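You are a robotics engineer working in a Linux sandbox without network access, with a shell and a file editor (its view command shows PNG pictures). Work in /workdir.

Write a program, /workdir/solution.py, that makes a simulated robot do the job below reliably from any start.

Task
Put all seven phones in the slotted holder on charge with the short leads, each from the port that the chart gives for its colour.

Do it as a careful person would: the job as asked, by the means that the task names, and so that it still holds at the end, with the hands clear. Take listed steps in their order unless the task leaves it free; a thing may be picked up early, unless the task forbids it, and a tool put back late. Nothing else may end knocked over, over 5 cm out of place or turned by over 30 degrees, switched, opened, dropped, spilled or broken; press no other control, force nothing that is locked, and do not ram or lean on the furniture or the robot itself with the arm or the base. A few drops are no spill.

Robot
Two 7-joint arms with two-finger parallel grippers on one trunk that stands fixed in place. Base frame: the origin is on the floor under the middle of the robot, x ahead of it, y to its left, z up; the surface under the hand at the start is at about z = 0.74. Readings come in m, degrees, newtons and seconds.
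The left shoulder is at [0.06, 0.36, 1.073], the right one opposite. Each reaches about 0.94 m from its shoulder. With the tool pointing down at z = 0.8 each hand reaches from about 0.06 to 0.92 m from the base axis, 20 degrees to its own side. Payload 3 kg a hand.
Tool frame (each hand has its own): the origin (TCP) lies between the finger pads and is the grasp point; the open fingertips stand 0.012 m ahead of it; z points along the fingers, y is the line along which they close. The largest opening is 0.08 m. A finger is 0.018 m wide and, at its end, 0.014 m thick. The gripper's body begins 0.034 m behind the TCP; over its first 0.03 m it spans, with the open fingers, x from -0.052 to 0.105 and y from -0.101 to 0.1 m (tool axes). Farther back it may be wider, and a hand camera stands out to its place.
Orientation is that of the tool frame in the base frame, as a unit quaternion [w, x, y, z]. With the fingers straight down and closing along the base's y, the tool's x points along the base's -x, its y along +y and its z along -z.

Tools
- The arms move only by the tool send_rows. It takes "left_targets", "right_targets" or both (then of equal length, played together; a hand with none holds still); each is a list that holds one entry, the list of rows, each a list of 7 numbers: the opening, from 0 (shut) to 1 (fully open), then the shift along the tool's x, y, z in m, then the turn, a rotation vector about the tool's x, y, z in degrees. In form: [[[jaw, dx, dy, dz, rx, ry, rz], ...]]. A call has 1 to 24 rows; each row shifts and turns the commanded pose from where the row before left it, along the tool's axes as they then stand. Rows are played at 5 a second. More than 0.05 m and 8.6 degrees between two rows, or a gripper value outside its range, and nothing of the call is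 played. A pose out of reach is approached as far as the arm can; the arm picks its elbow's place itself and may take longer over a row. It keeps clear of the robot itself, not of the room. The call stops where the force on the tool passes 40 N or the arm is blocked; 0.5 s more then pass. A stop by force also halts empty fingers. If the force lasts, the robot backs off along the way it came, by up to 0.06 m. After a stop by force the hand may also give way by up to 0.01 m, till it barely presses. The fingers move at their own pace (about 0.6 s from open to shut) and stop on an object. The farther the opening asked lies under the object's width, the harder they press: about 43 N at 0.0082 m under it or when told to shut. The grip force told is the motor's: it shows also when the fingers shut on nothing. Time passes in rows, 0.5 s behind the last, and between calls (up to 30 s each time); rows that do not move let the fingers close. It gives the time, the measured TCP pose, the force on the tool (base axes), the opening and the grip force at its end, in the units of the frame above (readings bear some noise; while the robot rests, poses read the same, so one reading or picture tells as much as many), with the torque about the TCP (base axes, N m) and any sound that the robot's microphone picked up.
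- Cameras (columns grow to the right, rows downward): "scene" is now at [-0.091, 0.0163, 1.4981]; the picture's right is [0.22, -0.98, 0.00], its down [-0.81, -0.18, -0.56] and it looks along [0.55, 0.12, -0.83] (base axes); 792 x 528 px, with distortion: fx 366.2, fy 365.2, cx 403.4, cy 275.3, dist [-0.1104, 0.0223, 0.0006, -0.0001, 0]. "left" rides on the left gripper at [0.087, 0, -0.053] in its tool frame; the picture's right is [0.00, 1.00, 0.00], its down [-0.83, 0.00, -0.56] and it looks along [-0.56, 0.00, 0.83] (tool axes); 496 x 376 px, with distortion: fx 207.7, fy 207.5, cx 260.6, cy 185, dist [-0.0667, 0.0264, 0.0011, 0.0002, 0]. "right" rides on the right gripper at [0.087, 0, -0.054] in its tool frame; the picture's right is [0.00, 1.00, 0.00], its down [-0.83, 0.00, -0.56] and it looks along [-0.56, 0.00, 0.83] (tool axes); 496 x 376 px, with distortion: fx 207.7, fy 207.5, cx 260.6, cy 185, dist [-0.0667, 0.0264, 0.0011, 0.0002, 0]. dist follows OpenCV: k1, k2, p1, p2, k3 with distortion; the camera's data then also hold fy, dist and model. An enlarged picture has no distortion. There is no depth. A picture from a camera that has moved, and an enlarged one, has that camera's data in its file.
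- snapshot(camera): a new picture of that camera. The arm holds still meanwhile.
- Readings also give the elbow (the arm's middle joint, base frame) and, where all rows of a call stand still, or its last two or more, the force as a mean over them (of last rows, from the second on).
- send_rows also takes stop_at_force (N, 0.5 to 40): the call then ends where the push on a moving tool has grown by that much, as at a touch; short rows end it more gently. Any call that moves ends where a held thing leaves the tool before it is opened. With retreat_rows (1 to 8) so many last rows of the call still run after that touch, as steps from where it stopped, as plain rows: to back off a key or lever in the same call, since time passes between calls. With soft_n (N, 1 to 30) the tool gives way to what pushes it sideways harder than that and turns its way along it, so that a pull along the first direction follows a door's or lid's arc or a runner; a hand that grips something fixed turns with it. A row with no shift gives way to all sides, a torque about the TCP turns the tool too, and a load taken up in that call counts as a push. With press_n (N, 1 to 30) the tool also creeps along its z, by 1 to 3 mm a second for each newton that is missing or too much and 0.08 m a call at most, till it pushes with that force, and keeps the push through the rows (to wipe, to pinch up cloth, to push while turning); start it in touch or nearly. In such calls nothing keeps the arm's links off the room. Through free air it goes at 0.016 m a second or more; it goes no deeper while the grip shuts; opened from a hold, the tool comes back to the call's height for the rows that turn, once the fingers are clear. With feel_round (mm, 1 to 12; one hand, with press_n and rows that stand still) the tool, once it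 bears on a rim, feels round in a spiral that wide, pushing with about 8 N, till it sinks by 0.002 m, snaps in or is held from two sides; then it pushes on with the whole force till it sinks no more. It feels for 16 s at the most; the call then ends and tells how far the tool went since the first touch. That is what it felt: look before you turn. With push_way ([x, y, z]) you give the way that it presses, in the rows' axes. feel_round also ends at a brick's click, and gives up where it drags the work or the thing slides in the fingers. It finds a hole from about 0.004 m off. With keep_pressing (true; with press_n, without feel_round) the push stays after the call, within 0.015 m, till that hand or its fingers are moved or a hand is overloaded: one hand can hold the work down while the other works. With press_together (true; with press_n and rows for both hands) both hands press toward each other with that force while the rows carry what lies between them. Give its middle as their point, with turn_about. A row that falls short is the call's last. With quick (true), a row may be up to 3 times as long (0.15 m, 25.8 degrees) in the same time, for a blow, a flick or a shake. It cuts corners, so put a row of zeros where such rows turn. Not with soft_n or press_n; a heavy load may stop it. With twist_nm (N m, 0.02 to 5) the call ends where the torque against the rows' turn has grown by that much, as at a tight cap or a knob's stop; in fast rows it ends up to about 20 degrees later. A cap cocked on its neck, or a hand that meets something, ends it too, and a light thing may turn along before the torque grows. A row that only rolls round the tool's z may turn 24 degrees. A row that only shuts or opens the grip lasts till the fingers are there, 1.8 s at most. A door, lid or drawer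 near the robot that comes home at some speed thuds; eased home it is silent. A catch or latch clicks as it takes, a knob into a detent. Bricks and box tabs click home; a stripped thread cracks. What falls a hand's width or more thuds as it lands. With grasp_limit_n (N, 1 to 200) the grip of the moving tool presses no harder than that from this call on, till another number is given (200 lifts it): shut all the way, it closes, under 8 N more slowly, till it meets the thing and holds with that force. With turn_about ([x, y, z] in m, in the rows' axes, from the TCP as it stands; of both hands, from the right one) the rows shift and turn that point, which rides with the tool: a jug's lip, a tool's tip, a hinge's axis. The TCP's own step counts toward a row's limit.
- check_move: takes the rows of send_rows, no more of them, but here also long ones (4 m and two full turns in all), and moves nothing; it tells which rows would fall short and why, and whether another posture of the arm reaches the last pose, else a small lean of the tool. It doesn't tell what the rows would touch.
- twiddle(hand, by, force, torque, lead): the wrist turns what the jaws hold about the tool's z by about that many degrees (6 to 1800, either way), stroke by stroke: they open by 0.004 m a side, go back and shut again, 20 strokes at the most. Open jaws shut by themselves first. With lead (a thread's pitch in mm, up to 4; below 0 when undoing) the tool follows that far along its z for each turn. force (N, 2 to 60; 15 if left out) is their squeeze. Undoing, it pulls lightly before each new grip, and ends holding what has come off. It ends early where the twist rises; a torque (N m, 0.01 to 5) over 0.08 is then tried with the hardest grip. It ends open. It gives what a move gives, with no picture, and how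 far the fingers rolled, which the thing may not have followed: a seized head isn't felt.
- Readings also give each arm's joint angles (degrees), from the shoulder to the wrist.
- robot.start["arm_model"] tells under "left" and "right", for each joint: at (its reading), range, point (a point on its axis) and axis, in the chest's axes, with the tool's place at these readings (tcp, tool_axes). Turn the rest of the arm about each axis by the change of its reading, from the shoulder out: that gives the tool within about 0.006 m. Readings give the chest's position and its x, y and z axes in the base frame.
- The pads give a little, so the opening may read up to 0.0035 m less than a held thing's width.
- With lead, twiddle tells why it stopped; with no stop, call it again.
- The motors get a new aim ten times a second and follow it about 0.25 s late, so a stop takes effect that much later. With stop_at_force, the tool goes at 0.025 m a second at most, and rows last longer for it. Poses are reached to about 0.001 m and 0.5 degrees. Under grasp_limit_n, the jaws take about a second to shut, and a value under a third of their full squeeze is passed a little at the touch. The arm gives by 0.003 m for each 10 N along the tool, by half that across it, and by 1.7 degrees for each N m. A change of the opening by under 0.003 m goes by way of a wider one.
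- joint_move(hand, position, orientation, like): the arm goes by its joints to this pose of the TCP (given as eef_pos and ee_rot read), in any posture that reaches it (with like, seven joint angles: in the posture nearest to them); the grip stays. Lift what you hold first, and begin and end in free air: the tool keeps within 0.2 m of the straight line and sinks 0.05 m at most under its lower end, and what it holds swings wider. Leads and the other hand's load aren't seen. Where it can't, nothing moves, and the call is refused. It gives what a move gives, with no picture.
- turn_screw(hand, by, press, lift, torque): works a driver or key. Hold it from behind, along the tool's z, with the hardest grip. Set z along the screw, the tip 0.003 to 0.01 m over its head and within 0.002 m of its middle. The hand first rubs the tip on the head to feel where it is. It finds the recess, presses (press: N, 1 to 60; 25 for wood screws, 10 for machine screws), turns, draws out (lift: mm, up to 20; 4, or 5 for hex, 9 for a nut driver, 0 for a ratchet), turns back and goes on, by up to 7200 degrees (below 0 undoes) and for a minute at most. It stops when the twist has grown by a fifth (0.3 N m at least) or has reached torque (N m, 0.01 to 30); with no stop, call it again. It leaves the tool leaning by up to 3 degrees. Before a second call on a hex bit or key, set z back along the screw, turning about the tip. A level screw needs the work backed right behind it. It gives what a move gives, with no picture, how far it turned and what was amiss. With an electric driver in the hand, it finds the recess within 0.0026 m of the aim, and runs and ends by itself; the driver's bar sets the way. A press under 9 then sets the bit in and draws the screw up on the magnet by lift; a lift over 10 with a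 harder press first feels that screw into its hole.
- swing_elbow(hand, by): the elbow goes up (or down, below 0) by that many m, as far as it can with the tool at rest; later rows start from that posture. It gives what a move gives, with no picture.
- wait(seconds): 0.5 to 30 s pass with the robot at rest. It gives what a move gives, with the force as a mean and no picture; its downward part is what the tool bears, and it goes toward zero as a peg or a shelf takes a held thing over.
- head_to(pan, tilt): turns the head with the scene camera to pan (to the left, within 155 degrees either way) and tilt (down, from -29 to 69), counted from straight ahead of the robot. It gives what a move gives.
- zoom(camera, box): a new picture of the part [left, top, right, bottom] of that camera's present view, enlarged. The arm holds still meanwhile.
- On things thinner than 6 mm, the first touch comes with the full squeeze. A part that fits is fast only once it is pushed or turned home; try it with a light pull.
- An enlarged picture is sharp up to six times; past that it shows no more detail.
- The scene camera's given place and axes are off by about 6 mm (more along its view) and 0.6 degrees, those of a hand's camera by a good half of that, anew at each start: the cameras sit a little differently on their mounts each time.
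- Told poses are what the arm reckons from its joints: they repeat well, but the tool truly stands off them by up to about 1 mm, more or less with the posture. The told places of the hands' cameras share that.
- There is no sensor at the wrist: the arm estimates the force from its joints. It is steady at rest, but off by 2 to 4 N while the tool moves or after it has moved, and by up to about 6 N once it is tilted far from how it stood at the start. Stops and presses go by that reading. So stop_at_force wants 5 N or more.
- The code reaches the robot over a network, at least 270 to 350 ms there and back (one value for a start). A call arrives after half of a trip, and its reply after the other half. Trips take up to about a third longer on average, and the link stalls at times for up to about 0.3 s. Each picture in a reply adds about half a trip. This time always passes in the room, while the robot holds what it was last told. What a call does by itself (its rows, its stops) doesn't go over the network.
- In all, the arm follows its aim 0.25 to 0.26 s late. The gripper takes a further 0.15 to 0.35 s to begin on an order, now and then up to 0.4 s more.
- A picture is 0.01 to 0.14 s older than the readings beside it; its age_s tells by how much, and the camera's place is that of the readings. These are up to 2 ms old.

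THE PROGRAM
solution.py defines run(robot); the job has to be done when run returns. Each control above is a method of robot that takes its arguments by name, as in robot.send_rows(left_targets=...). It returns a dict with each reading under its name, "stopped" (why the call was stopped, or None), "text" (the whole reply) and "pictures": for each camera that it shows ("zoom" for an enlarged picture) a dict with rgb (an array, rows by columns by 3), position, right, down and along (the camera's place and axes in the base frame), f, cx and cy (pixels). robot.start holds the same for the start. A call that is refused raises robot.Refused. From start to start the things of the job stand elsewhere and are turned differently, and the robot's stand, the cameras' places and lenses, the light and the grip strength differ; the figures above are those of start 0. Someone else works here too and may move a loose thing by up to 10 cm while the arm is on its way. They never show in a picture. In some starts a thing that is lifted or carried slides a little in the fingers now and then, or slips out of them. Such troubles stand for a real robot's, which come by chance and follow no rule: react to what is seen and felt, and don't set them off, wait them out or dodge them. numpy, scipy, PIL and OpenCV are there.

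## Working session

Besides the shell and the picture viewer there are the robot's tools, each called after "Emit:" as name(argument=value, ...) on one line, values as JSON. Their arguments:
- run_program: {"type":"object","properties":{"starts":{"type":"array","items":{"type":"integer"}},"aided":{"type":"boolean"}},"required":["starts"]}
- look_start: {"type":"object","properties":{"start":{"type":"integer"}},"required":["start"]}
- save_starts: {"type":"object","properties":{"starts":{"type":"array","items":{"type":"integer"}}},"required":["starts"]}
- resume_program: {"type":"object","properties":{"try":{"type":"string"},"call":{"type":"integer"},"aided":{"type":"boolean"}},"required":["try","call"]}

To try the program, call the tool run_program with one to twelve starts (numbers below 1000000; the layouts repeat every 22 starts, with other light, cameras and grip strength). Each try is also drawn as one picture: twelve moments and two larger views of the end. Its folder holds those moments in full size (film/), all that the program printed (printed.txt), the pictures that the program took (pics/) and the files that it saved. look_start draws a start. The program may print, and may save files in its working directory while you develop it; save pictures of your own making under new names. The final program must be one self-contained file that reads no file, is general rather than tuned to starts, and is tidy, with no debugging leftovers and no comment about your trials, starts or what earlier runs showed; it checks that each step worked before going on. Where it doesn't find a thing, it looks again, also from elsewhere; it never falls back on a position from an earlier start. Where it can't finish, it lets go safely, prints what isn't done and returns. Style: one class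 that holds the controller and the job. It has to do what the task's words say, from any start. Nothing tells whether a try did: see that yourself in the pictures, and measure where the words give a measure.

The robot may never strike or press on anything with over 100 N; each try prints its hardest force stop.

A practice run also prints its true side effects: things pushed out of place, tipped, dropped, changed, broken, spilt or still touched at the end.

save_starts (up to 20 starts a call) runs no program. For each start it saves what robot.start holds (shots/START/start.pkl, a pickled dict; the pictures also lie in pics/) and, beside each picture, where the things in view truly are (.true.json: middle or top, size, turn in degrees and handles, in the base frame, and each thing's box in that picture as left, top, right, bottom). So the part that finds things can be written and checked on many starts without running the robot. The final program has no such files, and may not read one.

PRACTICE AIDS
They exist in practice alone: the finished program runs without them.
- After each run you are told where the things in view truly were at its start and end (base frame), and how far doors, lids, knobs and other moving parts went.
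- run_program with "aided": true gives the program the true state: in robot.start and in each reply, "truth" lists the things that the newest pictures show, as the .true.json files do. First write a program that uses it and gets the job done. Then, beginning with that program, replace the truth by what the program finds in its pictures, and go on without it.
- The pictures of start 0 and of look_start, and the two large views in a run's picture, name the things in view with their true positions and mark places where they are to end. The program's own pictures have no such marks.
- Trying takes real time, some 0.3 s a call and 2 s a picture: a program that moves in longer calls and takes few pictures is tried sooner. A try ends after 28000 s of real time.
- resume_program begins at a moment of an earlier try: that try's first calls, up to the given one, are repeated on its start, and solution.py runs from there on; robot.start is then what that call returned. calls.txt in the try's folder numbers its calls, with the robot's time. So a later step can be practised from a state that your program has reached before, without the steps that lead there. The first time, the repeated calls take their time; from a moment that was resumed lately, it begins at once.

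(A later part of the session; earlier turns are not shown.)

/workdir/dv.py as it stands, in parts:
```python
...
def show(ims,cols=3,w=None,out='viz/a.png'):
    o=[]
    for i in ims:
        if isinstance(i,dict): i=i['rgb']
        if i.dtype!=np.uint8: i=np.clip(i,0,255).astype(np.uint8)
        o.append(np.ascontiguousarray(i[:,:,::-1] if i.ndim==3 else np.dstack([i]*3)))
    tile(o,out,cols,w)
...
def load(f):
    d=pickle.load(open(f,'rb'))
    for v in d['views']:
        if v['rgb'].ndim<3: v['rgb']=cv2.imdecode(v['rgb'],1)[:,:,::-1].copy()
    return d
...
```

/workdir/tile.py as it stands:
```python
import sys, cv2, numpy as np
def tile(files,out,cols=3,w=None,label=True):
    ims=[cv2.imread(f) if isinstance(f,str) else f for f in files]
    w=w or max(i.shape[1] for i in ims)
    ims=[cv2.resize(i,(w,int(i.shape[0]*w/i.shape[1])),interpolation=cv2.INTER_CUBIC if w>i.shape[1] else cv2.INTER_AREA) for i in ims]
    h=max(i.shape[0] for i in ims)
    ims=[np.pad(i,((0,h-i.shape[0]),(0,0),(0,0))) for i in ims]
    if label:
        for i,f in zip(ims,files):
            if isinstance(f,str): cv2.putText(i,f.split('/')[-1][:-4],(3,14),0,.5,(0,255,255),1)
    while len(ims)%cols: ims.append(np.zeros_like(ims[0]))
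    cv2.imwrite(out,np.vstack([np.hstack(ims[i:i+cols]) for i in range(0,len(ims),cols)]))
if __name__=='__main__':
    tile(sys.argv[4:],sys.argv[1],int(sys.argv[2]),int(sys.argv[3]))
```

```bash
cd /workdir; cat src/e_leads.py
```

```text
    # Finding plugs

    def mat(self):
        return self.station @ pose(Z * MAT_LEVEL)

    def white_look(self, camera, points, margin):
        view = self.look(camera, points, margin)
        view["white"] = whiteness(view["rgb"])
        if camera != "scene":
            middles, halves = hand_boxes(self.width(camera))
            view["covers"] = [carry(self.tool(camera), middle + box_corners(*half[:2], -half[2], half[2]))
                              for middle, half in zip(middles[5:], halves[5:] + 0.001)]
        return view

    def survey(self):
        """All plugs that rest on the table, as seen from the head, each with its view."""
        for hand in HANDS:
            self.rest(hand)
        corners = [self.at(x, y, z) for x, z in ((-0.27, MAT_LEVEL), (0.07, 0.14)) for y in (-0.26, 0.26)]
        self.overview = self.white_look("scene", corners, 0)
        plugs = []
        for side in (1, -1):
            xs, ys = np.arange(-0.29, 0.02, 0.001), span(0.17, 0.001) + side * 0.14
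            view = self.white_look("scene", grid(self.mat(), [-0.27, -0.01], ys[[15, -15]]).reshape(-1, 3), 0)
            plugs += [(*plug, view) for plug in find_plugs(view, self.mat(), xs, ys, PLUGS)]
        keep("survey", [self.overview] + list({id(p[3]): p[3] for p in plugs}.values()), [p[:3] for p in distinct(plugs)])  # DBG
        return distinct(plugs)

    def free_ends(self, plugs, port):
        """The slim plugs with the doubt that each ends the lead in the port, the likeliest first."""
        plane = shifted(self.mat(), Z * PLAN_HEIGHT)
        slims = [found for found in plugs if found[1] == "slim"
                 and np.linalg.norm(found[2][:3, 3] - self.ports()[port]) < CABLE_LENGTH]
        if not slims:
            return []
        eye, arch = carry(inverse(plane), [self.overview["pose"][:3, 3], self.ports()[port] + Z * 0.05])
        x, y, _ = eye + (arch - eye) * eye[2] / (eye[2] - arch[2])
        at_port = list(itertools.product(x + span(0.02, 0.004), y + span(0.02, 0.004), np.radians(range(0, 360, 15))))
        at_wides = [cable_end(plane, found[2], "wide", True) for found in plugs if found[1] == "wide" and found[0] > 0.7]
        ends = [cable_end(plane, found[2], "slim", False) for found in slims]
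        from_port, from_wide = (follow_cables(self.overview, plane, starts, ends) for starts in (at_port, at_wides))
        doubts = from_port - np.minimum(from_wide, 6) + 6 * (1 - np.array([found[0] for found in slims]))
        log("  ends", ["%.1f=%.1f/%.1f/%.2f %s" % (doubts[i], from_port[i], from_wide[i], slims[i][0], self.local(slims[i][2])) for i in np.argsort(doubts)[:3]])  # DBG
        return [(doubts[index], slims[index][2]) for index in np.argsort(doubts)]

    def clearance(self, tool, opening):
        """How far the hand at this pose keeps from the charger, the holder and the phones."""
        boxes = np.array([((-0.033, 0.021), (-0.141, 0.141), (-0.07, 0.0)),
                          ((-0.017, 0.007), (-0.162, 0.162), (-0.07, MAT_LEVEL + 0.006)),
                          ((0.02, 0.115), (-0.145, 0.145), (-0.07, -0.005)),
                          ((0.031, 0.103), (-0.124, 0.124), (-0.07, SOCKET_ROW[2]))])
        points = carry(inverse(self.station) @ tool, hand_points(round(opening, 3)))
        return box_distance(points, boxes.mean(axis=2), np.diff(boxes, axis=2)[..., 0] / 2)

    @staticmethod
    def grip_frame(plug, kind):
        """The plug's frame turned so that its y is up, and the plug's width and height in that frame."""
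        frame = pose(plug[:3, 3], axes_of(plug[:3, 2], Z))
        across = abs(frame[:3, :2].T @ plug[:3, :2]) @ [PLUGS[kind]["width"], PLUGS[kind]["thick"]]
        return frame, across

    def crowding(self, view, plug, kind):
        """How much other leads take up of the fingertips' places beside a plug, 0 to 1."""
        frame, (across, _) = self.grip_frame(plug, kind)
        level = pose([*plug[:2, 3], self.mat()[2, 3] + PLAN_HEIGHT], axes_of(Z, frame[:3, 2]))
        beside = across / 2 + np.arange(0.001, 0.0175, 0.0005)
        spots = grid(level, np.r_[-beside, beside], np.arange(-0.009, 0.011, 0.001))
        taken = sample(view["white"], project(view, spots), 0) > 0.4
        _, outline = hull_of(view, carry(plug, np.vstack(plug_parts(kind)[::2])))
        own = ((project(view, spots)[..., None, :] - outline) * outward(outline)[0]).sum(axis=3).max(axis=2) < 2
        return min(1.0, 8 * np.mean(taken & ~own))

    # Picking and laying

    def meeting(self, giver):
        """The grip frame at which this hand offers a plug to the other."""
        side = SIDE[giver]
        tip = turn(Z, 25 * side) @ turn(X, -40 * side) @ Y * side
        return self.mat() @ pose([-0.14, -0.4 * self.station[1, 3], 0.17], axes_of(tip, Z) @ turn(Z, 25 * side))

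    def pick_pose(self, plug, kind):
        frame, (_, height) = self.grip_frame(plug, kind)
        tool = frame @ top_grip(PICK_LEAN, TOP_GRIP_REAR, -height / 2)
        tips = carry(tool, box_corners(FINGER_HALF, 0.02, FINGER_TIP, FINGER_TIP))
        return shifted(tool, Z * max(0, self.mat()[2, 3] + 0.001 - tips[:, 2].min()))

    def overhead(self, hand, plug, kind):
        """A tool pose from which the camera looks nearly straight down on a plug."""
        axes = axes_of(Z, plug[:3, 2]) @ turn(X, -12) @ axes_of(-Z, -Y)
        return self.viewpoint(hand, middle_of(plug, kind), axes, 0.17)

    def pick_path(self, hand, plug, kind):
        grasp = self.pick_pose(plug, kind)
        return [self.overhead(hand, plug, kind), grasp, shifted(grasp, Z * 0.1)]

    def pick_strain(self, hand, plug, kind):
        """How awkward it is for a hand to pick a plug and offer it, and the way that it would take."""
        path = self.pick_path(hand, plug, kind)
        offer = self.meeting(hand) @ top_grip(PICK_LEAN, TOP_GRIP_REAR, -0.003)
        best = (np.inf, None)
        for index, route in enumerate(routes(path[-1], offer)):
            strain = self.posture_for(hand, path + route)[0] + 0.1 * index
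            best = min(best, (strain, path + route), key=lambda option: option[0])
            if strain < 0.7:
                break
        return best

    def pick(self, hand, kind, plug):
        """Picks up the plug that was seen at this pose; gives its grip frame in the hand."""
        self.tried.append(plug)
        strain, path = self.pick_strain(hand, plug, kind)
        log("pick", hand, kind, self.local(plug), "strain %.2f" % strain, len(path), "clear %.3f" % self.clearance(path[1], 0.026))  # DBG
        self.jump(hand, *(path if strain < 1 else path[:3]))
        if not 0.045 < self.opening[hand] < 0.055:
            self.grip(hand, 0.05)
        middle = middle_of(plug, kind)
        top = self.white_look(hand, middle, 0.035)
        plane = pose([*middle[:2], self.mat()[2, 3]], self.station[:3, :3])
        near = [found for found in find_plugs(top, plane, span(0.04, 0.001), span(0.04, 0.001), [kind])
                if np.linalg.norm((middle_of(found[2], kind) - middle)[:2]) < 0.012
                and found[2][:3, 2] @ plug[:3, 2] > 0.7]
        if not near:
            keep("lost", [top], plug, kind)  # DBG
            raise RuntimeError(f"the {kind} plug is not where it was seen")
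        plug = near[0][2]
        self.go(hand, shifted(self.pick_pose(plug, kind), Z * 0.035))
        front = self.white_look(hand, middle_of(plug, kind), 0.025)
        plug, share = self.fit_resting([top, front], plug, kind)
        log("  fit %.2f top %.2f" % (share, near[0][0]), self.local(plug), "crowd %.2f" % self.crowding(top, plug, kind))  # DBG
        keep("pick", [top, front], plug, kind)  # DBG
        frame, (across, _) = self.grip_frame(plug, kind)
        grasp = self.pick_pose(plug, kind)
        if share < 0.45 or self.clearance(grasp, across + 0.007) < 0.002:
            raise RuntimeError(f"the {kind} plug cannot be taken where it lies")
        self.opening[hand] = across + 0.007
        self.go(hand, shifted(grasp, Z * 0.025), shifted(grasp, Z * 0.01), step=0.01)
        self.travel({hand: [grasp]}, step=0.004, stop_at_force=7)
        self.grip(hand, 0)
        self.load = hand
        held = inverse(self.tool(hand)) @ frame
        log("  gripped", self.width(hand), (self.tool(hand) - grasp)[:3, 3] * 1000, self.state["stopped"])  # DBG
        self.go(hand, shifted(self.aim[hand], Z * 0.05))
        if not self.holding(hand, kind):
            raise RuntimeError(f"the {kind} plug is not in the fingers")
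        held[1, 3] = 0
        return pose(held[:3, 3], axes_of(held[:3, 2] * [1, 0, 1], held[:3, 1] * [1, 0, 1]))

    @staticmethod
    def fit_resting(views, plug, kind):
        """The best fit to a plug's outlines, from guesses at several rolls and heights."""
        fits = []
        for roll, lift in itertools.product((0, 45, 90, 135), (0, 0.005, 0.011)):
            sight = unit(views[0]["pose"][:3, 3] - plug[:3, 3])
            guess = shifted(plug, sight * lift) @ pose(axes=turn(Z, roll))
            fits.append(fit_plug(views, guess, kind, (0.005, 0.005, 0.005, 15, 15, 30)))
        return max(fits, key=lambda fit: fit[1])

    def holding(self, hand, kind):
        """Across which of its sizes the hand holds a plug, by its opening; None if it holds none."""
        size, opening = PLUGS[kind], self.width(hand)
        if not size["thick"] - 0.0016 < opening < np.hypot(size["width"], size["thick"]) - 0.0003:
            return None
        if opening < size["thick"] + 0.0005:
            return "thick"
        return "width" if opening > size["width"] - 0.0022 else None

    def lay_out(self, hand, axes, reach, height):
        """Lifts the held lead clear, then lays it out along the front of the mat, free end first."""
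        side = SIDE[hand]
        x = min(carry(inverse(self.station), self.aim[hand][:3, 3])[0], -0.1)
        places = ([x, -0.1 * side, 0.39], [LAY_LINE, -0.12 * side, 0.39], [LAY_LINE, -0.11 * side, 0.33],
                  [LAY_LINE, reach * side, height])
        up, *down = (self.mat() @ pose(place, axes) for place in places)
        self.go(hand, shifted(self.aim[hand], Z * 0.1), step=0.035)
        self.bring(hand, up, *down)
        self.go(hand, *down, step=0.03)

    @staticmethod
    def laying_axes(hand):
        """Tool axes in which a plug that is held from above points to the hand's own side."""
        return axes_of(Y * SIDE[hand], Z) @ top_grip(PICK_LEAN, 0, 0)[:3, :3]

    def put_down(self, hand, y):
        """Sets whatever the hand holds down on the front of the mat."""
        tool = self.tool(hand)
        low = pose(self.at(LAY_LINE + 0.02, y, MAT_LEVEL + 0.015), axes_of(-Z, tool[:3, 1]))
        self.travel({hand: [shifted(tool, Z * 0.04)]})
        self.bring(hand, shifted(low, Z * max(0.06, self.aim[hand][2, 3] - low[2, 3] - 0.04)), low)
        self.go(hand, shifted(low, Z * 0.035))
        self.travel({hand: [low]}, step=0.005, stop_at_force=6)

    # Passing from hand to hand

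    def taker_pose(self, giver, across, lean):
        """Where the other hand takes the offered plug by its flats."""
        roll = 90 if across == "thick" else 90 + 90 * SIDE[giver]
        return self.meeting(giver) @ pose(axes=turn(Z, roll)) @ rear_grip(lean)

    def pass_over(self, giver, kind, held, lean, onward):
        """Passes the plug to the other hand, which then holds it by its flats from behind."""
        taker, across = OTHER[giver], self.holding(giver, kind)
        if not across:
            raise RuntimeError(f"the {kind} plug is not in the fingers")
        offer = self.meeting(giver) @ inverse(held)
        take = self.taker_pose(giver, across, lean if across == "width" else 10)
        final = self.taker_pose(giver, "width", lean)
        ready = shifted(take @ pose([0.03, 0, -0.04]), Z * 0.08)
        log("  pass", across, "lean", lean, inverse(held)[:3, 3])  # DBG
        if self.aim[giver][2, 3] < offer[2, 3] - 0.06:
            self.go(giver, shifted(self.aim[giver], Z * (offer[2, 3] - 0.05 - self.aim[giver][2, 3])))
        self.bring(giver, offer)
        self.jump(taker, ready, take, final, *onward)
        if not self.holding(giver, kind):
            raise RuntimeError(f"the {kind} plug slipped out")
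        self.opening[taker] = 0.03
        self.go(taker, take @ pose([0.025, 0, -0.01]))
        self.go(taker, take, step=0.008)
        self.take_over(taker, kind)
        if across == "thick":
            self.go(taker, self.taker_pose(giver, "width", 10))
            self.centre(giver, kind, lean)

    def take_over(self, taker, kind):
        giver = OTHER[taker]
        self.grip(taker, 0)
        log("  taken", self.width(giver), self.width(taker), self.state[taker + "_wrist_force"])  # DBG
        if self.holding(taker, kind) != "thick":
            keep("nottaken", [self.look(h, self.meeting(giver)[:3, 3], 0.03) for h in ("left", "right", "scene")])  # DBG
            raise RuntimeError(f"the {kind} plug was not taken over")
        self.load = taker
        self.grip(giver, 0.03)
        self.go(giver, self.aim[giver] @ pose([0.01, 0, -0.06]))

    def centre(self, giver, kind, lean):
        """Squares the plug: the giver takes it across its width, and the other hand takes it anew."""
        taker, offer = OTHER[giver], self.meeting(giver) @ top_grip(PICK_LEAN, TOP_GRIP_REAR, -0.006)
        self.go(giver, offer @ pose([0.002, 0, -0.02]))
        self.go(giver, offer, step=0.008)
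        self.grip(giver, 0)
        log("  centre", self.width(giver), self.state[giver + "_wrist_force"])  # DBG
        if self.holding(giver, kind) != "width":
            raise RuntimeError(f"the {kind} plug was not taken back")
        self.load = giver
        self.grip(taker, 0.02)
        self.go(taker, self.taker_pose(giver, "width", lean))
        self.take_over(taker, kind)

    # Plugging in

    def seated_pose(self, slot, lean):
        return pose(slot, self.station[:3, :3] @ axes_of(-Z, -Y)) @ rear_grip(lean)

    def way_in(self, kind, slot, lean):
        seated = self.seated_pose(slot, lean)
        shifts = {"wide": ([-0.08, 0, 0.05], [-0.02, 0, 0.026], [0, 0, 0.021]),
                  "slim": ([-0.16, 0, 0.07], [-0.02, 0, 0.04], [0, 0, 0.016])}[kind]
        return [shifted(seated, self.station[:3, :3] @ shift) for shift in shifts] + [seated]

    def lean_for(self, hand, kind, slot):
        """The strain with which a hand reaches a slot, and the lean of the hand that suits it best."""
        leans = (20, 28, 36) if kind == "wide" else (12, 20, 28, 36, 42)
        return min((self.posture_for(hand, self.way_in(kind, slot, lean))[0] + lean / 100, lean) for lean in leans)

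    def sight_slot(self, hand, kind, slot):
        """Where the hand's camera sees a slot, and how well."""
        view, step = self.look(hand, slot + Z * 0.012, 0.025), 0.0002
        scores = self.slot_scores(view, slot, PORT_HALF if kind == "wide" else SOCKET_HALF, 0.006, step)
        keep("hover", [view], slot)  # DBG
        return slot + self.station[:3, :2] @ (peak(scores) - len(scores) // 2) * step, scores.max()

    def push_home(self, hand, kind, slot, lean):
        *way, _ = self.way_in(kind, slot, lean)
        self.bring(hand, *way)
        self.go(hand, *way[1:])
        for attempt in range(3):
            seen, score = self.sight_slot(hand, kind, slot)
            seated = self.seated_pose(seen if score > 0.6 else slot, lean)
            self.go(hand, shifted(seated, Z * (PLUGS[kind]["shell"][2] + 0.004)), step=0.01)
            self.travel({hand: [shifted(seated, Z * -0.004)]}, step=0.003, stop_at_force=8)
            log("  seen %.2f" % score, (seen - slot) * 1000, "touch", (self.tool(hand) - seated)[:3, 3] * 1000, "snap" in self.state["text"])  # DBG
            if "snap" not in self.state["text"]:
                down = (self.tool(hand)[:3, :3].T @ -Z).tolist()
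                self.send({hand: [self.row(hand, pose(), pose())] * 3}, press_n=15, feel_round=4, push_way=down)
                self.aim[hand] = self.tool(hand)
                log("  felt", (self.tool(hand) - seated)[:3, 3] * 1000, "snap" in self.state["text"], (self.state["stopped"] or "")[30:110])  # DBG
            keep("seated", [self.look(hand, slot + Z * 0.012, 0.025)])  # DBG
            if "snap" in self.state["text"]:
                self.load = None
                self.grip(hand, 0.016)
                self.travel({hand: [self.aim[hand] @ pose([0, 0, -0.025]), shifted(way[0], Z * 0.03)]})
                return
            self.go(hand, way[-1], step=0.01)
            if not self.holding(hand, kind):
                break
        raise RuntimeError(f"the {kind} plug did not go in")

    def plug_in(self, giver, kind, held, slot):
        taker = OTHER[giver]
        _, lean = self.lean_for(taker, kind, slot)
        self.pass_over(giver, kind, held, lean, self.way_in(kind, slot, lean))
        self.go(giver, shifted(self.aim[giver], [0, 0.12 * SIDE[giver], 0.08]))
        self.rest(giver)
        self.push_home(taker, kind, slot, lean)

    def take_out(self, kind, slot):
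        """Pulls a plug out and lays its lead on the mat."""
        (_, lean), hand = min((self.lean_for(hand, kind, slot), hand) for hand in HANDS)
        *way, seated = self.way_in(kind, slot, lean)
        log("take out", kind, hand)  # DBG
        self.jump(hand, shifted(way[0], Z * 0.03), seated)
        self.opening[hand] = 0.022
        self.go(hand, shifted(seated, self.station[:3, :3] @ [-0.05, 0, 0.006]))
        self.travel({hand: [shifted(seated, Z * 0.003), seated]}, step=0.005, stop_at_force=10)
        self.grip(hand, 0)
        if self.holding(hand, kind) != "thick":
            raise RuntimeError(f"the {kind} plug could not be gripped in its slot")
        self.load = hand
        self.go(hand, way[2], step=0.005)
        self.go(hand, way[1], way[0], step=0.02)
        self.lay_out(hand, DOWN, 0.15, 0.04)
        self.load = None
        self.withdraw(hand)

    def slot_open(self, slot):
        """Whether the head sees the dark hole of a slot, with no plug in it."""
        view = self.look("scene", slot, 0.03)
        grey = view["rgb"].mean(axis=2, dtype=np.float32)
        hole = sample(grey, project(view, grid(pose(slot, self.station[:3, :3]), span(0.003, 0.0005), span(0.001, 0.0005))))
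        return np.percentile(hole, 30) < 0.3 * np.percentile(grey, 90)

    def local(self, plug):  # DBG
        p = inverse(self.station) @ plug  # DBG
        return "[%.0f %.0f %.1f] head %.0f pitch %.0f roll %.0f" % (*(p[:2, 3] * 1000), (p[2, 3] - MAT_LEVEL) * 1000, np.degrees(np.arctan2(p[1, 2], p[0, 2])), np.degrees(np.arcsin(p[2, 2])), (np.degrees(np.arctan2(p[2, 0], p[2, 1])) + 90) % 180 - 90)  # DBG

    # The job

    def hardship(self, found):
        """How hard a sighted plug is to pick up."""
        share, kind, plug, view = found
        blocked = self.clearance(self.pick_pose(plug, kind), 0.026) < 0.005
        failures = sum(gap(plug, other)[0] < 0.01 for other in self.tried)
        x, y, _ = carry(inverse(self.station), plug[:3, 3])
        return (0.6 * self.crowding(view, plug, kind) + 5 * max(0, 0.85 - share) + 5 * blocked
                + 0.5 * failures + max(0.9 * (kind == "slim"), 0.6 * (y < 0)) + 4 * (x - LAY_LINE))

    def best_giver(self, plug, kind, slot):
        """The hand that should pick a plug, so that the other one can put it into the slot."""
        usual = "left" if kind == "wide" else "right"

        def strain(hand):
            return max(self.pick_strain(hand, plug, kind)[0], self.lean_for(OTHER[hand], kind, slot)[0] - 0.2)
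        own = strain(usual)
        return usual if own < 0.7 or own < strain(OTHER[usual]) + 0.1 else OTHER[usual]

    def plug_wide(self, port):
        """Takes the handiest lead and puts its wide plug into the port."""
        for _ in range(3):
            plugs = [found for found in distinct(self.survey(), 0) if found[0] > 0.55]
            if not plugs:
                raise RuntimeError("no free lead was found")
            plugs.sort(key=self.hardship)
            log("  hard", ["%.2f %s %.2f c%.2f %s" % (self.hardship(p), p[1], p[0], self.crowding(p[3], p[2], p[1]), self.local(p[2])[:16]) for p in plugs[:3]])  # DBG
            _, kind, plug, _ = plugs[0]
            if kind == "wide":
                hand = self.best_giver(plug, kind, self.ports()[port])
                held = self.pick(hand, kind, plug)
                if carry(inverse(self.station), plug[:3, 3])[0] > LAY_LINE + 0.045:
                    self.lay_out(hand, self.laying_axes(hand), 0.07, 0.14)
                self.plug_in(hand, kind, held, self.ports()[port])
                return
            self.pick("right", kind, plug)
            self.lay_out("right", self.laying_axes("right"), 0.19, 0.014)
            self.load = None
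            self.withdraw("right")
        raise RuntimeError("no wide plug could be got at")

    def plug_slim(self, port):
        """Finds the free end of the lead in the port and puts it into the phone; tells if it was found."""
        ends = self.free_ends(self.survey(), port)
        if not ends or ends[0][0] > 2.5:
            return False
        plug = ends[0][1]
        if self.clearance(self.pick_pose(plug, "slim"), 0.02) < 0.004:
            return False
        hand = self.best_giver(plug, "slim", self.targets[port])
        self.plug_in(hand, "slim", self.pick(hand, "slim", plug), self.targets[port])
        return True

    def withdraw(self, hand):
        """Opens the fingers a little and draws the hand back and up."""
        self.aim[hand] = self.tool(hand)
        if self.opening[hand] < 0.016:
            self.grip(hand, self.width(hand) + 0.01)
        if self.aim[hand][2, 3] < 1.0:
            back = self.aim[hand] @ pose([0, 0, -0.05])
            self.travel({hand: [back, shifted(back, [0, 0.03 * SIDE[hand], 0.07])]})

    def recover(self, y):
        """After a failed step: sets down what is held, this far to the left, and clears the hands."""
        carrier, self.load = self.load, None
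        for hand in sorted(HANDS, key=lambda hand: hand == carrier):
            self.aim[hand] = self.tool(hand)
            if hand == carrier and self.width(hand) > 0.003:
                self.put_down(hand, y)
            self.withdraw(hand)
            self.rest(hand)

    def connect(self, port):
        """Links a port with its phone, whatever is in the two slots now; tells whether that worked."""
        slots = {"wide": self.ports()[port], "slim": self.targets[port]}
        for _ in range(10):
            y = 0.12
            try:
                for hand in HANDS:
                    self.rest(hand)
                filled = [kind for kind, slot in slots.items() if not self.slot_open(slot)]
                log("PORT", port + 1, filled)  # DBG
                if len(filled) == 2:
                    return True
                if not filled:
                    self.plug_wide(port)
                    continue
                y = (COUNT // 2 - port) * PITCH - 0.05
                if filled == ["slim"] or not self.plug_slim(port):
                    self.take_out(filled[0], slots[filled[0]])
            except RuntimeError as trouble:
                log("TROUBLE", trouble)  # DBG
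                keep("trouble", [self.look(h, self.tool(h)[:3, 3], 0.05) for h in HANDS] + [self.wide_look()])  # DBG
                self.recover(y)
        return False

    def wide_look(self):  # DBG
        return self.look("scene", [self.at(x, y, z) for x, z in ((-0.27, -0.06), (0.07, 0.2)) for y in (-0.25, 0.25)])  # DBG

    def run(self):
        for hand in HANDS:
            self.rest(hand)
        self.find_station()
        phones = self.phone_colours(self.calibrate())
        self.targets = [self.sockets[phones.index(colour)] for colour in self.read_chart()]
        log(self.station[:3, 3], "yaw %.2f" % np.degrees(self.station[1, 0]), [self.correction[c][:3] * 1000 for c in self.correction])  # DBG
        for port in range(COUNT - 1, -1, -1):
            if not self.connect(port):
                print(f"Not done: port {port + 1}")
                break
        self.recover(0)
        keep("end", [self.wide_look()])  # DBG
```

View /workdir/start0/pics/000_scene.png

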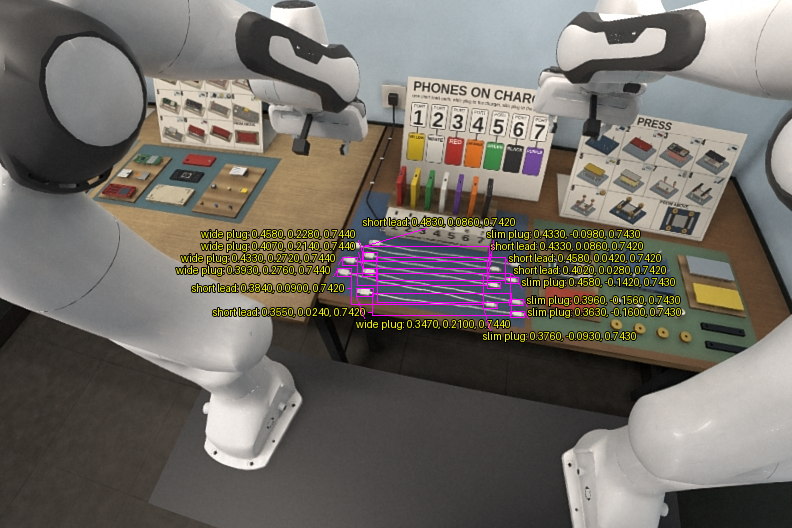

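```bash
cd /workdir; ls runs | tail -30; ls runs/013_start0 | head -20; ls runs/013_start0/film; cat at.py; cat lg.py; cat dv.py; cat exp1.py
```

```text
009_start0
009_start1
009_start12
009_start2
010_start0
010_start1
010_start10
010_start12
010_start13
010_start2
010_start3
010_start5
011_start0
011_start2
011_start3
012_start0
012_start10
012_start13
012_start2
012_start3
012_start5
013_start0
013_start1
013_start10
013_start12
013_start13
013_start2
013_start3
013_start5
014_start3
calls.txt
film
film.png
k001_survey.pkl
k002_pick.pkl
k003_hover.pkl
k004_seated.pkl
k005_survey.pkl
k006_pick.pkl
k007_hover.pkl
k008_seated.pkl
k009_survey.pkl
k010_pick.pkl
k011_hover.pkl
k012_seated.pkl
k013_survey.pkl
k014_pick.pkl
k015_hover.pkl
k016_seated.pkl
k017_survey.pkl
00_0s.png
01_52s.png
02_87s.png
03_154s.png
04_243s.png
05_371s.png
06_519s.png
07_709s.png
08_878s.png
09_1082s.png
10_1266s.png
11_1502s.png
import sys,re
from dv import *
# at.py COLS run:call[:name[:view]] ... -> first kept file of that name at/after the call
ims=[]
for a in sys.argv[2:]:
    p=a.split(':'); run=p[0] if '_' in p[0] else None
    if run is None: run=last; p=[run]+p
    last=run
    name=p[2] if len(p)>2 else 'survey'; vi=p[3] if len(p)>3 else '0'
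    T={int(l.split()[0]):float(l.split()[1]) for l in open('runs/%s/moves.txt'%run) if 'REFUSED' not in l}
    t=T[max(k for k in T if k<=int(p[1]))] if int(p[1])>=min(T) else 0
    for f in sorted(glob.glob('runs/%s/k*_%s.pkl'%(run,name))):
        d=pickle.load(open(f,'rb'))
        if d['state']['t']>=t-.06: break
    d=load(f); P=[q for q in d['rest'][0] if q[0]>.62] if name=='survey' else [(0,d['rest'][1],d['rest'][0])] if name in('pick','lost') else []
    if vi.endswith('n'): P=[]; vi=vi[:-1]
    for v in (d['views'] if vi=='a' else [d['views'][int(i)] for i in vi]):
        im=draw(v,P); cv2.putText(im,'%s #%s %s'%(run[4:],p[1],f.split('/')[-1][:-4]),(4,14),0,.5,(255,255,0),1,cv2.LINE_AA); ims.append(im)
c=int(sys.argv[1]); show(ims,c,1560//c if c>1 else None)
import sys,re,glob
# compact log: lg.py run [from_call to_call]
f='runs/%s/log.txt'%sys.argv[1]; lo=int(sys.argv[2]) if len(sys.argv)>2 else 0; hi=int(sys.argv[3]) if len(sys.argv)>3 else 1e9
out=''
for l in open(f):
    m=re.match(r'\s*(\d+) #(\d+) (.*)',l)
    if not m: out+='\n'+l.rstrip(); continue
    n=int(m[2]); t=m[3].strip()
    if not lo<=n<=hi: continue
    t=re.sub(r' pitch -?[0-2] ',' ',t); t=t.replace('head ','h').replace('roll ','r').replace('pitch ','p').replace('strain ','s').replace('clear ','cl')
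    if t.startswith('PORT'): out+='\n#%d %s'%(n,t.replace("'",'').replace('PORT ','P'))
    elif t.startswith('hard'): pass
    elif t.startswith('ends'):
        e=eval(t[5:]); out+=' E[%s|%s]'%(e[0].split(' ')[0]+('' if float(e[0].split('=')[0])<2.5 else e[0][e[0].index(' '):]),e[1].split('=')[0] if len(e)>1 else '')
    elif t.startswith('pick'): out+=' | '+re.sub(r' cl\S+','',t[5:]).replace('right','R').replace('left','L')
    elif t.startswith('fit'): out+=' f'+t[4:8]+' z'+re.search(r'([-\d.]+)\]',t)[1]+' '+t.split(' ')[-3]+' c'+t[-4:]
    elif t.startswith('gripped'): v=re.findall(r'-?\d+\.\d*(?:e-?\d+)?',t); out+=' g%.1f^%.1f'%(float(v[0])*1000,float(v[3]))
    elif t.startswith('pass'): out+=' '+t.split(' ')[1][0]+t.split(' ')[3]
    elif t.startswith('taken'): v=t.split(' '); out+=' t%.1f/%.1f'%(float(v[1])*1000,float(v[2])*1000)
    elif t.startswith('centre'): out+=' ctr%.1f'%(float(t.split(' ')[1])*1000)
    elif t.startswith('seen'): v=re.findall(r'-?\d+\.\d*(?:e-?\d+)?',t); out+=' see%s(%.1f,%.1f)z%.1f%s'%(v[0],float(v[1]),float(v[2]),float(v[6]),'*' if 'True' in t else '')
    elif t.startswith('felt'): v=re.findall(r'-?\d+\.\d*(?:e-?\d+)?',t); out+=' felt(%.1f,%.1f,%.1f)%s'%(*map(float,v[:3]),'*' if 'True' in t else '')
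    elif t.startswith('TROUBLE'): out+=' !#%d %s'%(n,t[8:70])
    else: out+=' '+t[:150]
print(out)
import json,glob,cv2,numpy as np,pickle
from main import *
np.set_printoptions(precision=4,suppress=True,linewidth=200)
class R: start=pickle.load(open('/workdir/shots/0/start.pkl','rb'))
def loadview(png,camera='scene'):
    j=json.load(open(png[:-4]+'.json')); P=camera_pose(j)
    return dict(camera=camera,told=P,pose=P,rgb=cv2.imread(png)[:,:,::-1].copy(),f=j['f'],centre=np.array([j['cx'],j['cy']]))
from tile import tile
def show(ims,cols=3,w=None,out='viz/a.png'):
    o=[]
    for i in ims:
        if isinstance(i,dict): i=i['rgb']
        if i.dtype!=np.uint8: i=np.clip(i,0,255).astype(np.uint8)
        o.append(np.ascontiguousarray(i[:,:,::-1] if i.ndim==3 else np.dstack([i]*3)))
    tile(o,out,cols,w)
def draw(view,plugs,mag=1):
    im=cv2.resize(view['rgb'],None,fx=mag,fy=mag,interpolation=cv2.INTER_CUBIC)
    for share,kind,plug in plugs:
        col=(255,0,0) if kind=='wide' else (0,200,0)
        for part in plug_parts(kind)[:3]:
            px=hull_of(view,carry(plug,part))[1]
            cv2.polylines(im,[np.round(((px+.5)*mag-.5)*16).astype(np.int32)],True,col,1,cv2.LINE_AA,4)
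        u=project(view,carry(plug,[0,0,.012]))*mag
        roll=np.degrees(np.arctan2(plug[2,0],plug[2,1]))%180
        cv2.putText(im,'%.2f r%d'%(share,roll),(int(u[0]),int(u[1])),0,.45,(255,255,0),1,cv2.LINE_AA)
    return im
def load(f):
    d=pickle.load(open(f,'rb'))
    for v in d['views']:
        if v['rgb'].ndim<3: v['rgb']=cv2.imdecode(v['rgb'],1)[:,:,::-1].copy()
    return d
def ctl(d):
    c=Charging(R); c.station=d['station']; c.sockets=d['sockets']; c.state=d['state']; c.correction=d['corr']; c.mount=d['mount']; return c

def job(self):
    for hand in HANDS: self.rest(hand)
    self.find_station(); self.calibrate()
    plugs=[p for p in distinct(self.survey(),0) if p[0]>.8 and p[1]==KIND and (p[2][1,3]-self.station[1,3])*SIDE[HAND]>0]
    _,kind,plug,_=min(plugs,key=self.hardship); hand=HAND; side=SIDE[hand]; other=OTHER[hand]
    self.pick(hand,kind,plug)
    ax=self.laying_axes(hand); x=carry(inverse(self.station),plug[:3,3])[0]
    P=lambda *p: self.mat()@pose(p,ax)
    self.go(hand,P(x,.13*side,.15),P(x,.02*side,.28),P(x,-.08*side,.35),P(x,-.1*side,.39),step=.03)
    box=[self.at(x,y,MAT_LEVEL+z) for x in (-.25,-.1) for y in (-.22,.22) for z in (0,.15)]
    def film(n,name):
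        V=[];T=[]
        for i in range(n): V.append(self.look('scene',box,0)); 
        keep(name,V)
    film(6,'up')
    self.go(hand,P(-.17,.07*side,.42),step=.02)
    box=[self.at(x,y,MAT_LEVEL+z) for x in (-.2,-.14) for y in (-.06,.06) for z in (0.05,.14)]
    film(8,'moved')
    self.state=self.robot.wait(seconds=4); film(8,'waited')
    tgt=self.at(-.17,0,MAT_LEVEL+.09)
    self.opening[other]=.04
    for yaw in (0,-40*side):
        axes=self.station[:3,:3]@turn(Z,yaw)@turn(Y,-48)@axes_of(-Z,X)
        self.jump(other,self.viewpoint(other,tgt,axes,.16))
        keep('near',[self.look(other,tgt,.05) for i in range(3)]+[self.look(hand,tgt,.05),self.wide_look()])
    log('done')
Charging.run=job
KIND,HAND='slim','right'
```

```bash
cd /workdir; cat t21.py; python3 lg.py runs/013_start0 | head -120
```

```text
from dv import *
import sys
c=Charging(R); rng=np.random.default_rng(0)
def sim(hand,j,path):
    here=c.forward(hand,j)[0]; J=[j]; E=[]
    for goal in path:
        n=steps_between(here,goal,.04,8)
        for s in range(1,n+1):
            j,e,p=c.solve(hand,between(here,goal,s/n),j,8); J.append(j); E.append(p[3,2])
            if e>.004: return None
        here=goal
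    return np.degrees(J),min(E)
def hang(side,p,yaw): return c.mat()@pose(p,turn(Z,-side*yaw)@axes_of(-Z,-Y))
def score(hand,r):
    J,el=r; lo,hi=np.degrees(c.arm[hand]['range'].T); m=(np.minimum(J-lo,hi-J)*[1,1,1,3,1,1,1]).min()
    return min(m,(el-1.0)*200,abs(J[:,5]).min()+12,J[:,3].min()-25)
if __name__=='__main__':
  dy=float(sys.argv[1]); hx=float(sys.argv[2])
  for xy in ((0.568,0.115),(0.568,-0.085),(0.718,0.115),(0.718,-0.085)):
    c.station=pose([*xy,0.802]); c.sockets=c.ports()+SOCKET_ROW
    for hand,slots in (('left',c.ports()[[0,6]]),('right',c.sockets[[0,6]])):
      side=SIDE[hand]; p=[-.14,-dy*side-hx*xy[1],.065]
      V=[shifted(hang(side,p,y)@rear_grip(45)@pose([.0,0,-.03]),Z*.1) for y in (65,15)]
      G=hang(side,p,0)@rear_grip(45)
      seeds=[]
      for sw in (-40,0,40,80):
        for q5 in (0,70,-70,140,-140):
            j,e,_=c.solve(hand,V[0],np.radians(np.clip(POSTURE+[sw,0,-sw,0,q5,0,-q5+side*65*-1+20],-160,115)),50)
            if e<.002: seeds.append(j)
      o=[]
      for s in slots:
        S=c.seated_pose(s,45); path=[V[1],G@pose([0,0,-.03]),G,shifted(S,[-.08,0,.07]),S,S@pose([0,0,-.12])]
        rs=[r for r in (sim(hand,j,path) for j in seeds) if r]
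        if not rs: o.append('none'); continue
        r=max(rs,key=lambda r:score(hand,r)); o.append('%3d %s>%s'%(score(hand,r),r[0][0].round().astype(int).tolist(),r[0][-4].round().astype(int).tolist()))
      print(xy,hand[0],*o)Traceback (most recent call last):
  File "/workdir/lg.py", line 5, in <module>
    for l in open(f):
             ~~~~^^^
FileNotFoundError: [Errno 2] No such file or directory: 'runs/runs/013_start0/log.txt'
```

```bash
cd /workdir; python3 lg.py 013_start0 | cut -c1-420; python3 lg.py 013_start3 | cut -c1-420 | head -50
```

```text
 [0.568  0.0652 0.8025] yaw -0.07 [array([ 2.0026, -0.3036, -5.6718]), array([ 1.9565, -1.5508,  0.5106]), array([-0.7181,  1.6014,  1.2771])]
#30 P7 [] | L wide [-223 154 4.5] h94 r1 s0.81 4 f0.96 z3.5 r-0 c0.00 g14.6^-0.2 w20 t14.6/7.2 see0.88(-0.8,0.5)z2.2 felt(0.4,-1.0,-2.4)*
#64 P7 [wide] E[0.2=5.9/9.2/0.96|12.2] | L slim [-245 -204 3.7] h-176 r-3 s0.49 6 f0.97 z3.8 r-16 c0.00 g10.6^-0.3 w12 bring left 0.49 3 t10.6/5.9 see0.82(0.5,0.3)z2.7 felt(0.4,1.0,0.2)*
#98 P7 [wide, slim]
#100 P6 [] | L wide [-176 220 3.7] h87 r0 s0.61 4 f0.98 z3.9 r0 c0.00 g14.6^-0.0 w20 t14.6/7.0 see0.88(-0.9,0.6)z3.2 felt(0.5,-0.8,-0.9)*
#134 P6 [wide] E[-1.7=3.8/7.0/0.91|3.0] | R slim [-222 -144 6.2] h165 r-40 s0.69 6 f0.84 z4.6 r-28 c0.00 g10.6^0.2 w12 bring right 0.45 3 t10.6/5.9 see0.81(0.4,0.7)z1.2*
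#167 P6 [wide, slim]
#169 P5 [] | L wide [-136 216 4.0] h89 r-1 s0.52 4 f0.98 z3.4 r0 c0.00 g14.6^-0.0 w20 t14.6/7.0 see0.87(-0.7,0.5)z7.0 felt(-0.1,-0.7,-1.8)*
#205 P5 [wide] E[3.4=7.2/3.9/0.97 [-204 -251 3.1] h-156 r1|9.8] take out wide right
#222 P5 [] | L wide [-161 158 3.7] h87 r-1 s0.60 4 f0.98 z3.9 r0 c0.00 g14.6^0.1 w20 bring left 0.40 3 t14.6/7.2 see0.87(-0.6,0.2)z1.6 felt(0.8,-0.3,-2.2)*
#258 P5 [wide] E[-2.7=2.1/5.2/0.93|6.4] | L slim [-195 -194 6.3] h-180 r88 s0.48 6 f0.76 z5.8 r-87 c0.75 g5.9^1.0 t12 bring left 0.48 3 t5.9/5.9 ctr11.0 t11.0/5.9 see0.84(0.2,0.0)z0.9*
#300 P5 [wide, slim]
#302 P4 [] | L wide [-85 217 3.6] h88 r-1 s0.38 4 f0.95 z3.5 r1 c0.00 g14.6^0.2 w20 t14.6/7.0 see0.87(-0.6,0.3)z-0.1*
#337 P4 [wide] E[5.8=8.9/4.2/0.81 [-197 -206 3.2] h-164 r0|9.8] take out wide right
#354 P4 [] | L wide [-111 173 4.1] h89 r-1 s0.44 4 f0.97 z3.5 r0 c0.00 g14.6^0.2 w20 t14.6/7.0 see0.87(-0.7,0.3)z1.5 felt(0.3,-0.7,-2.2)*
#390 P4 [wide] E[2.1=6.3/4.3/0.98|8.4] | L slim [-201 -214 3.4] h-153 r0 s0.49 6 f0.79 z4.8 r8 c0.93 g10.6^1.0 w12 bring left 0.45 3 t10.6/5.9 see0.81(1.1,0.3)z3.1 felt(-0.5,0.9,-0.6)*
#424 P4 [wide, slim]
#426 P3 [] | L wide [-252 -249 7.9] h134 r-83 s0.61 4 f0.91 z7.6 r-81 c0.00 g7.2^-0.1 t20 bring left 0.39 3 t7.2/8.0 ctr15.0 t15.0/7.0 see0.88(-0.3,0.1)z3.1*
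#468 P3 [wide] E[4.7=10.6/7.7/0.98 [-206 70 7.1] h106 r-43|5.7] take out wide right
#485 P3 [] | R slim [-268 52 3.2] h120 r-0 s1.06 6 f0.92 z3.5 r1 c0.00 g10.6^0.7 | R wide [-226 165 7.3] h168 r90 s0.50 6 f0.94 z8.3 r-90 c0.00 g7.2^0.2 t20 bring right 0.54 3 t7.2/7.6 ctr15.0 t10.6/2.3 !#533 the wide plug was not taken over
#548 P3 [] | R wide [-198 126 8.9] h-151 r-70 s0.55 4 f0.86 z7.8 r-72 c0.44 g7.0^0.5 t20 bring right 0.39 3 t7.0/7.4 ctr15.6 t15.0/7.0 see0.85(-0.5,0.9)z6.2 felt(-0.7,-0.1,1.8)*
#591 P3 [wide] E[3.2=6.8/4.1/0.91 [-252 -31 3.4] h-156 r-2|10.7] take out wide right
#608 P3 [] | R slim [-189 91 3.4] h56 r-0 s0.63 4 f0.92 z4.4 r2 c0.00 g10.6^-0.1 | R wide [-231 121 7.6] h-154 r89 s0.63 4 f0.93 z8.8 r-90 c0.01 g7.2^-0.6 t20 bring right 0.40 3 t7.2/7.2 ctr15.0 t15.0/7.0 see0.56(1.2,6.0)z2.1 felt(0.9,0.6,-0.8)*
#669 P3 [wide] E[5.2=7.7/3.0/0.90 [-196 -154 6.9] h-137 r73|6.9] take out wide right
#686 P3 [] | R slim [-255 107 7.1] h153 r-78 s0.52 6 f0.98 z6.6 r-75 c0.00 g5.9^0.6 | R wide [-214 79 4.5] h-82 r-1 s0.31 4 f0.73 z4.2 r1 c0.49 g14.6^0.6 w20 t14.6/7.2 see0.87(-0.1,0.4)z1.8 felt(0.4,-0.5,-2.3)*
#738 P3 [wide] E[2.9=7.2/4.4/0.98 [-196 -156 6.8] h-103 r-41|8.7] take out wide right
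#755 P3 [] | L wide [-168 -150 7.6] h141 r-40 s0.54 4 f0.85 z8.4 r-60 c0.16 g7.0^-0.3 t20 bring left 0.36 3 t7.0/7.2 ctr15.2 t15.2/7.2 see0.89(-0.5,0.2)z-0.8 felt(1.2,-0.2,-2.8)*
 [ 0.6177 -0.0352  0.8018] yaw -0.06 [array([-2.5947, -1.6061, -3.3678]), array([-1.3621,  1.0823, -4.4715]), array([0.6427, 2.5586, 5.4959])]
#30 P7 [] | L wide [-234 178 4.4] h92 r3 s0.63 4 f0.94 z4.3 r0 c0.00 g14.9^0.2 w20 t14.9/7.0 see0.84(1.4,0.2)z9.1 felt(-1.7,-0.3,0.5)*
#64 P7 [wide] E[-1.5=4.5/6.4/0.99|11.8] | L slim [-254 -156 6.9] h167 r-45 s0.61 4 f0.95 z6.7 r-44 c0.00 g11.8^0.0 w12 bring left 0.38 3 t11.8/12.2 !#85 the slim plug was not taken over
#100 P7 [wide] E[3.2=7.3/11.3/0.68 [-62 -205 6.2] h94 r-37|19.9] take out wide left
#117 P7 [] | L wide [-216 151 7.1] h-167 r-89 s0.65 4 f0.92 z8.5 r-90 c0.00 g7.3^-0.1 t20 bring left 0.37 3 t7.3/7.9 ctr15.4 t15.3/7.8 see0.86(1.0,-0.1)z7.0 felt(-0.7,1.1,-0.3)*
#160 P7 [wide] E[10.7=11.7/3.3/0.61 [-287 -40 5.8] h155 r-87|13.7] take out wide left !#167 the wide plug could not be gripped in its slot
#175 P7 [] | L wide [-198 215 4.0] h89 r-0 s0.56 4 f0.93 z4.8 r-0 c0.00 g15.0^-0.1 w20 t14.9/7.3 see0.61(1.8,-0.6)z8.8 felt(-2.0,-0.2,0.4)*
#209 P7 [wide] E[0.7=4.6/9.4/0.64|1.0] | R slim [-80 -120 4.5] h169 r88 s0.43 4 f0.16 z15.9 r-5 c0.27 !#217 the slim plug cannot be taken where it lies
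#224 P7 [wide] E[-0.6=3.5/11.3/0.68|-0.3] | R slim [-100 -112 4.6] h167 r88 s0.46 4 !#229 the slim plug is not where it was seen
#236 P7 [wide] E[-0.7=3.3/12.4/0.65|1.8] | R slim [-105 -111 4.3] h167 r88 s0.47 4 !#241 the slim plug is not where it was seen
#248 P7 [wide] E[-0.5=3.5/13.7/0.66|2.0] | R slim [-107 -110 4.6] h167 r89 s0.48 4 !#253 the slim plug is not where it was seen
```

View /workdir/runs/013_start0/film.png

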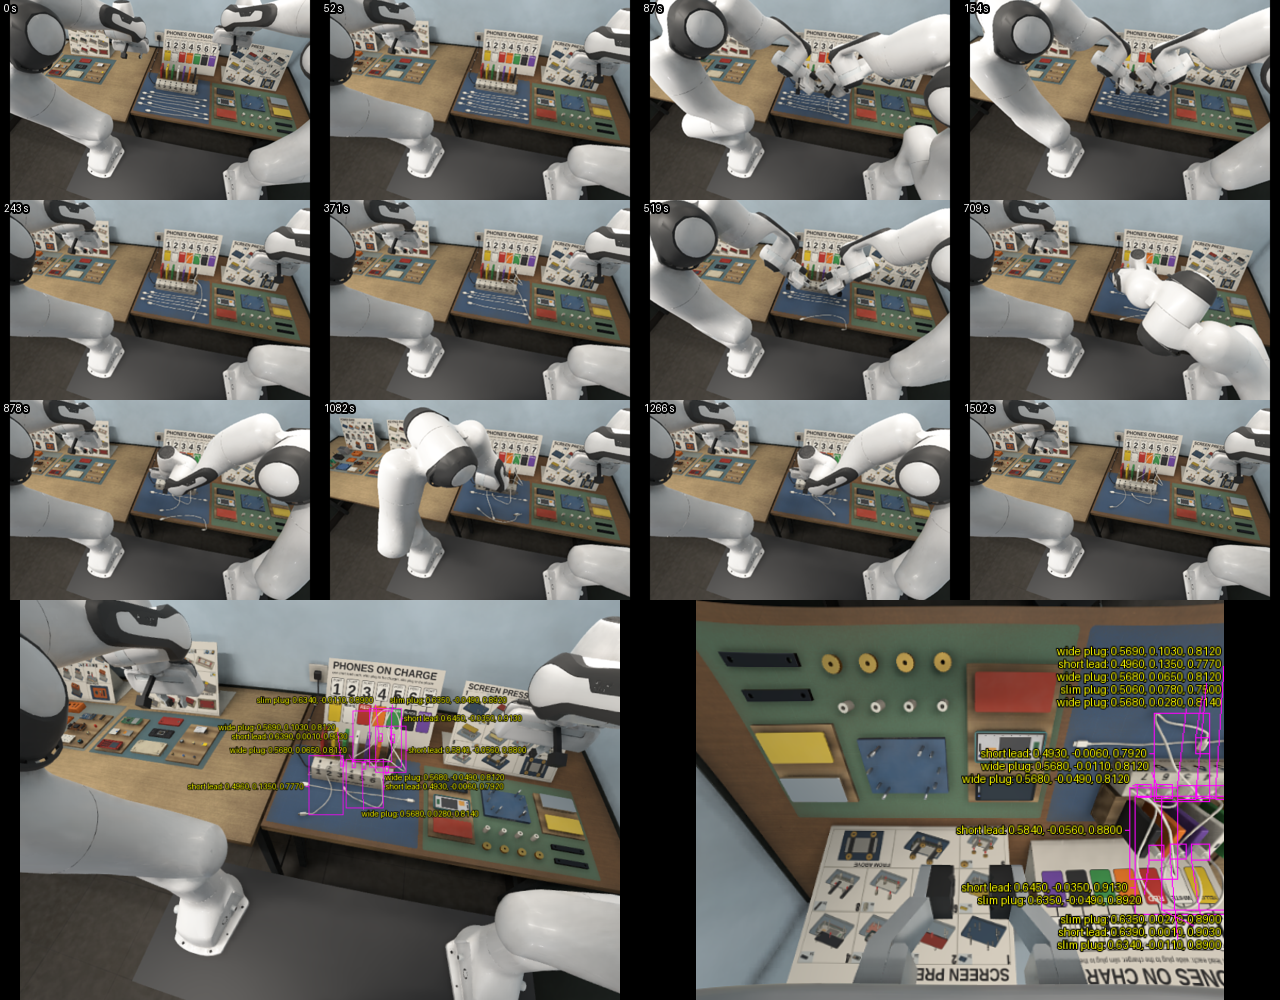

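```bash
cd /workdir; ls runs/014_start3; python3 - <<'E'
from dv import *
ims=[]
for f in sorted(glob.glob('runs/014_start3/k*near.pkl')):
    d=load(f); ims+= [d['views'][0],d['views'][3],d['views'][4]]
show(ims,3,520)
E
```

```text
calls.txt
film
film.png
k001_survey.pkl
k002_pick.pkl
k003_up.pkl
k004_moved.pkl
k005_waited.pkl
k006_near.pkl
log.txt
moves.txt
pics
printed.txt
solution.py
```

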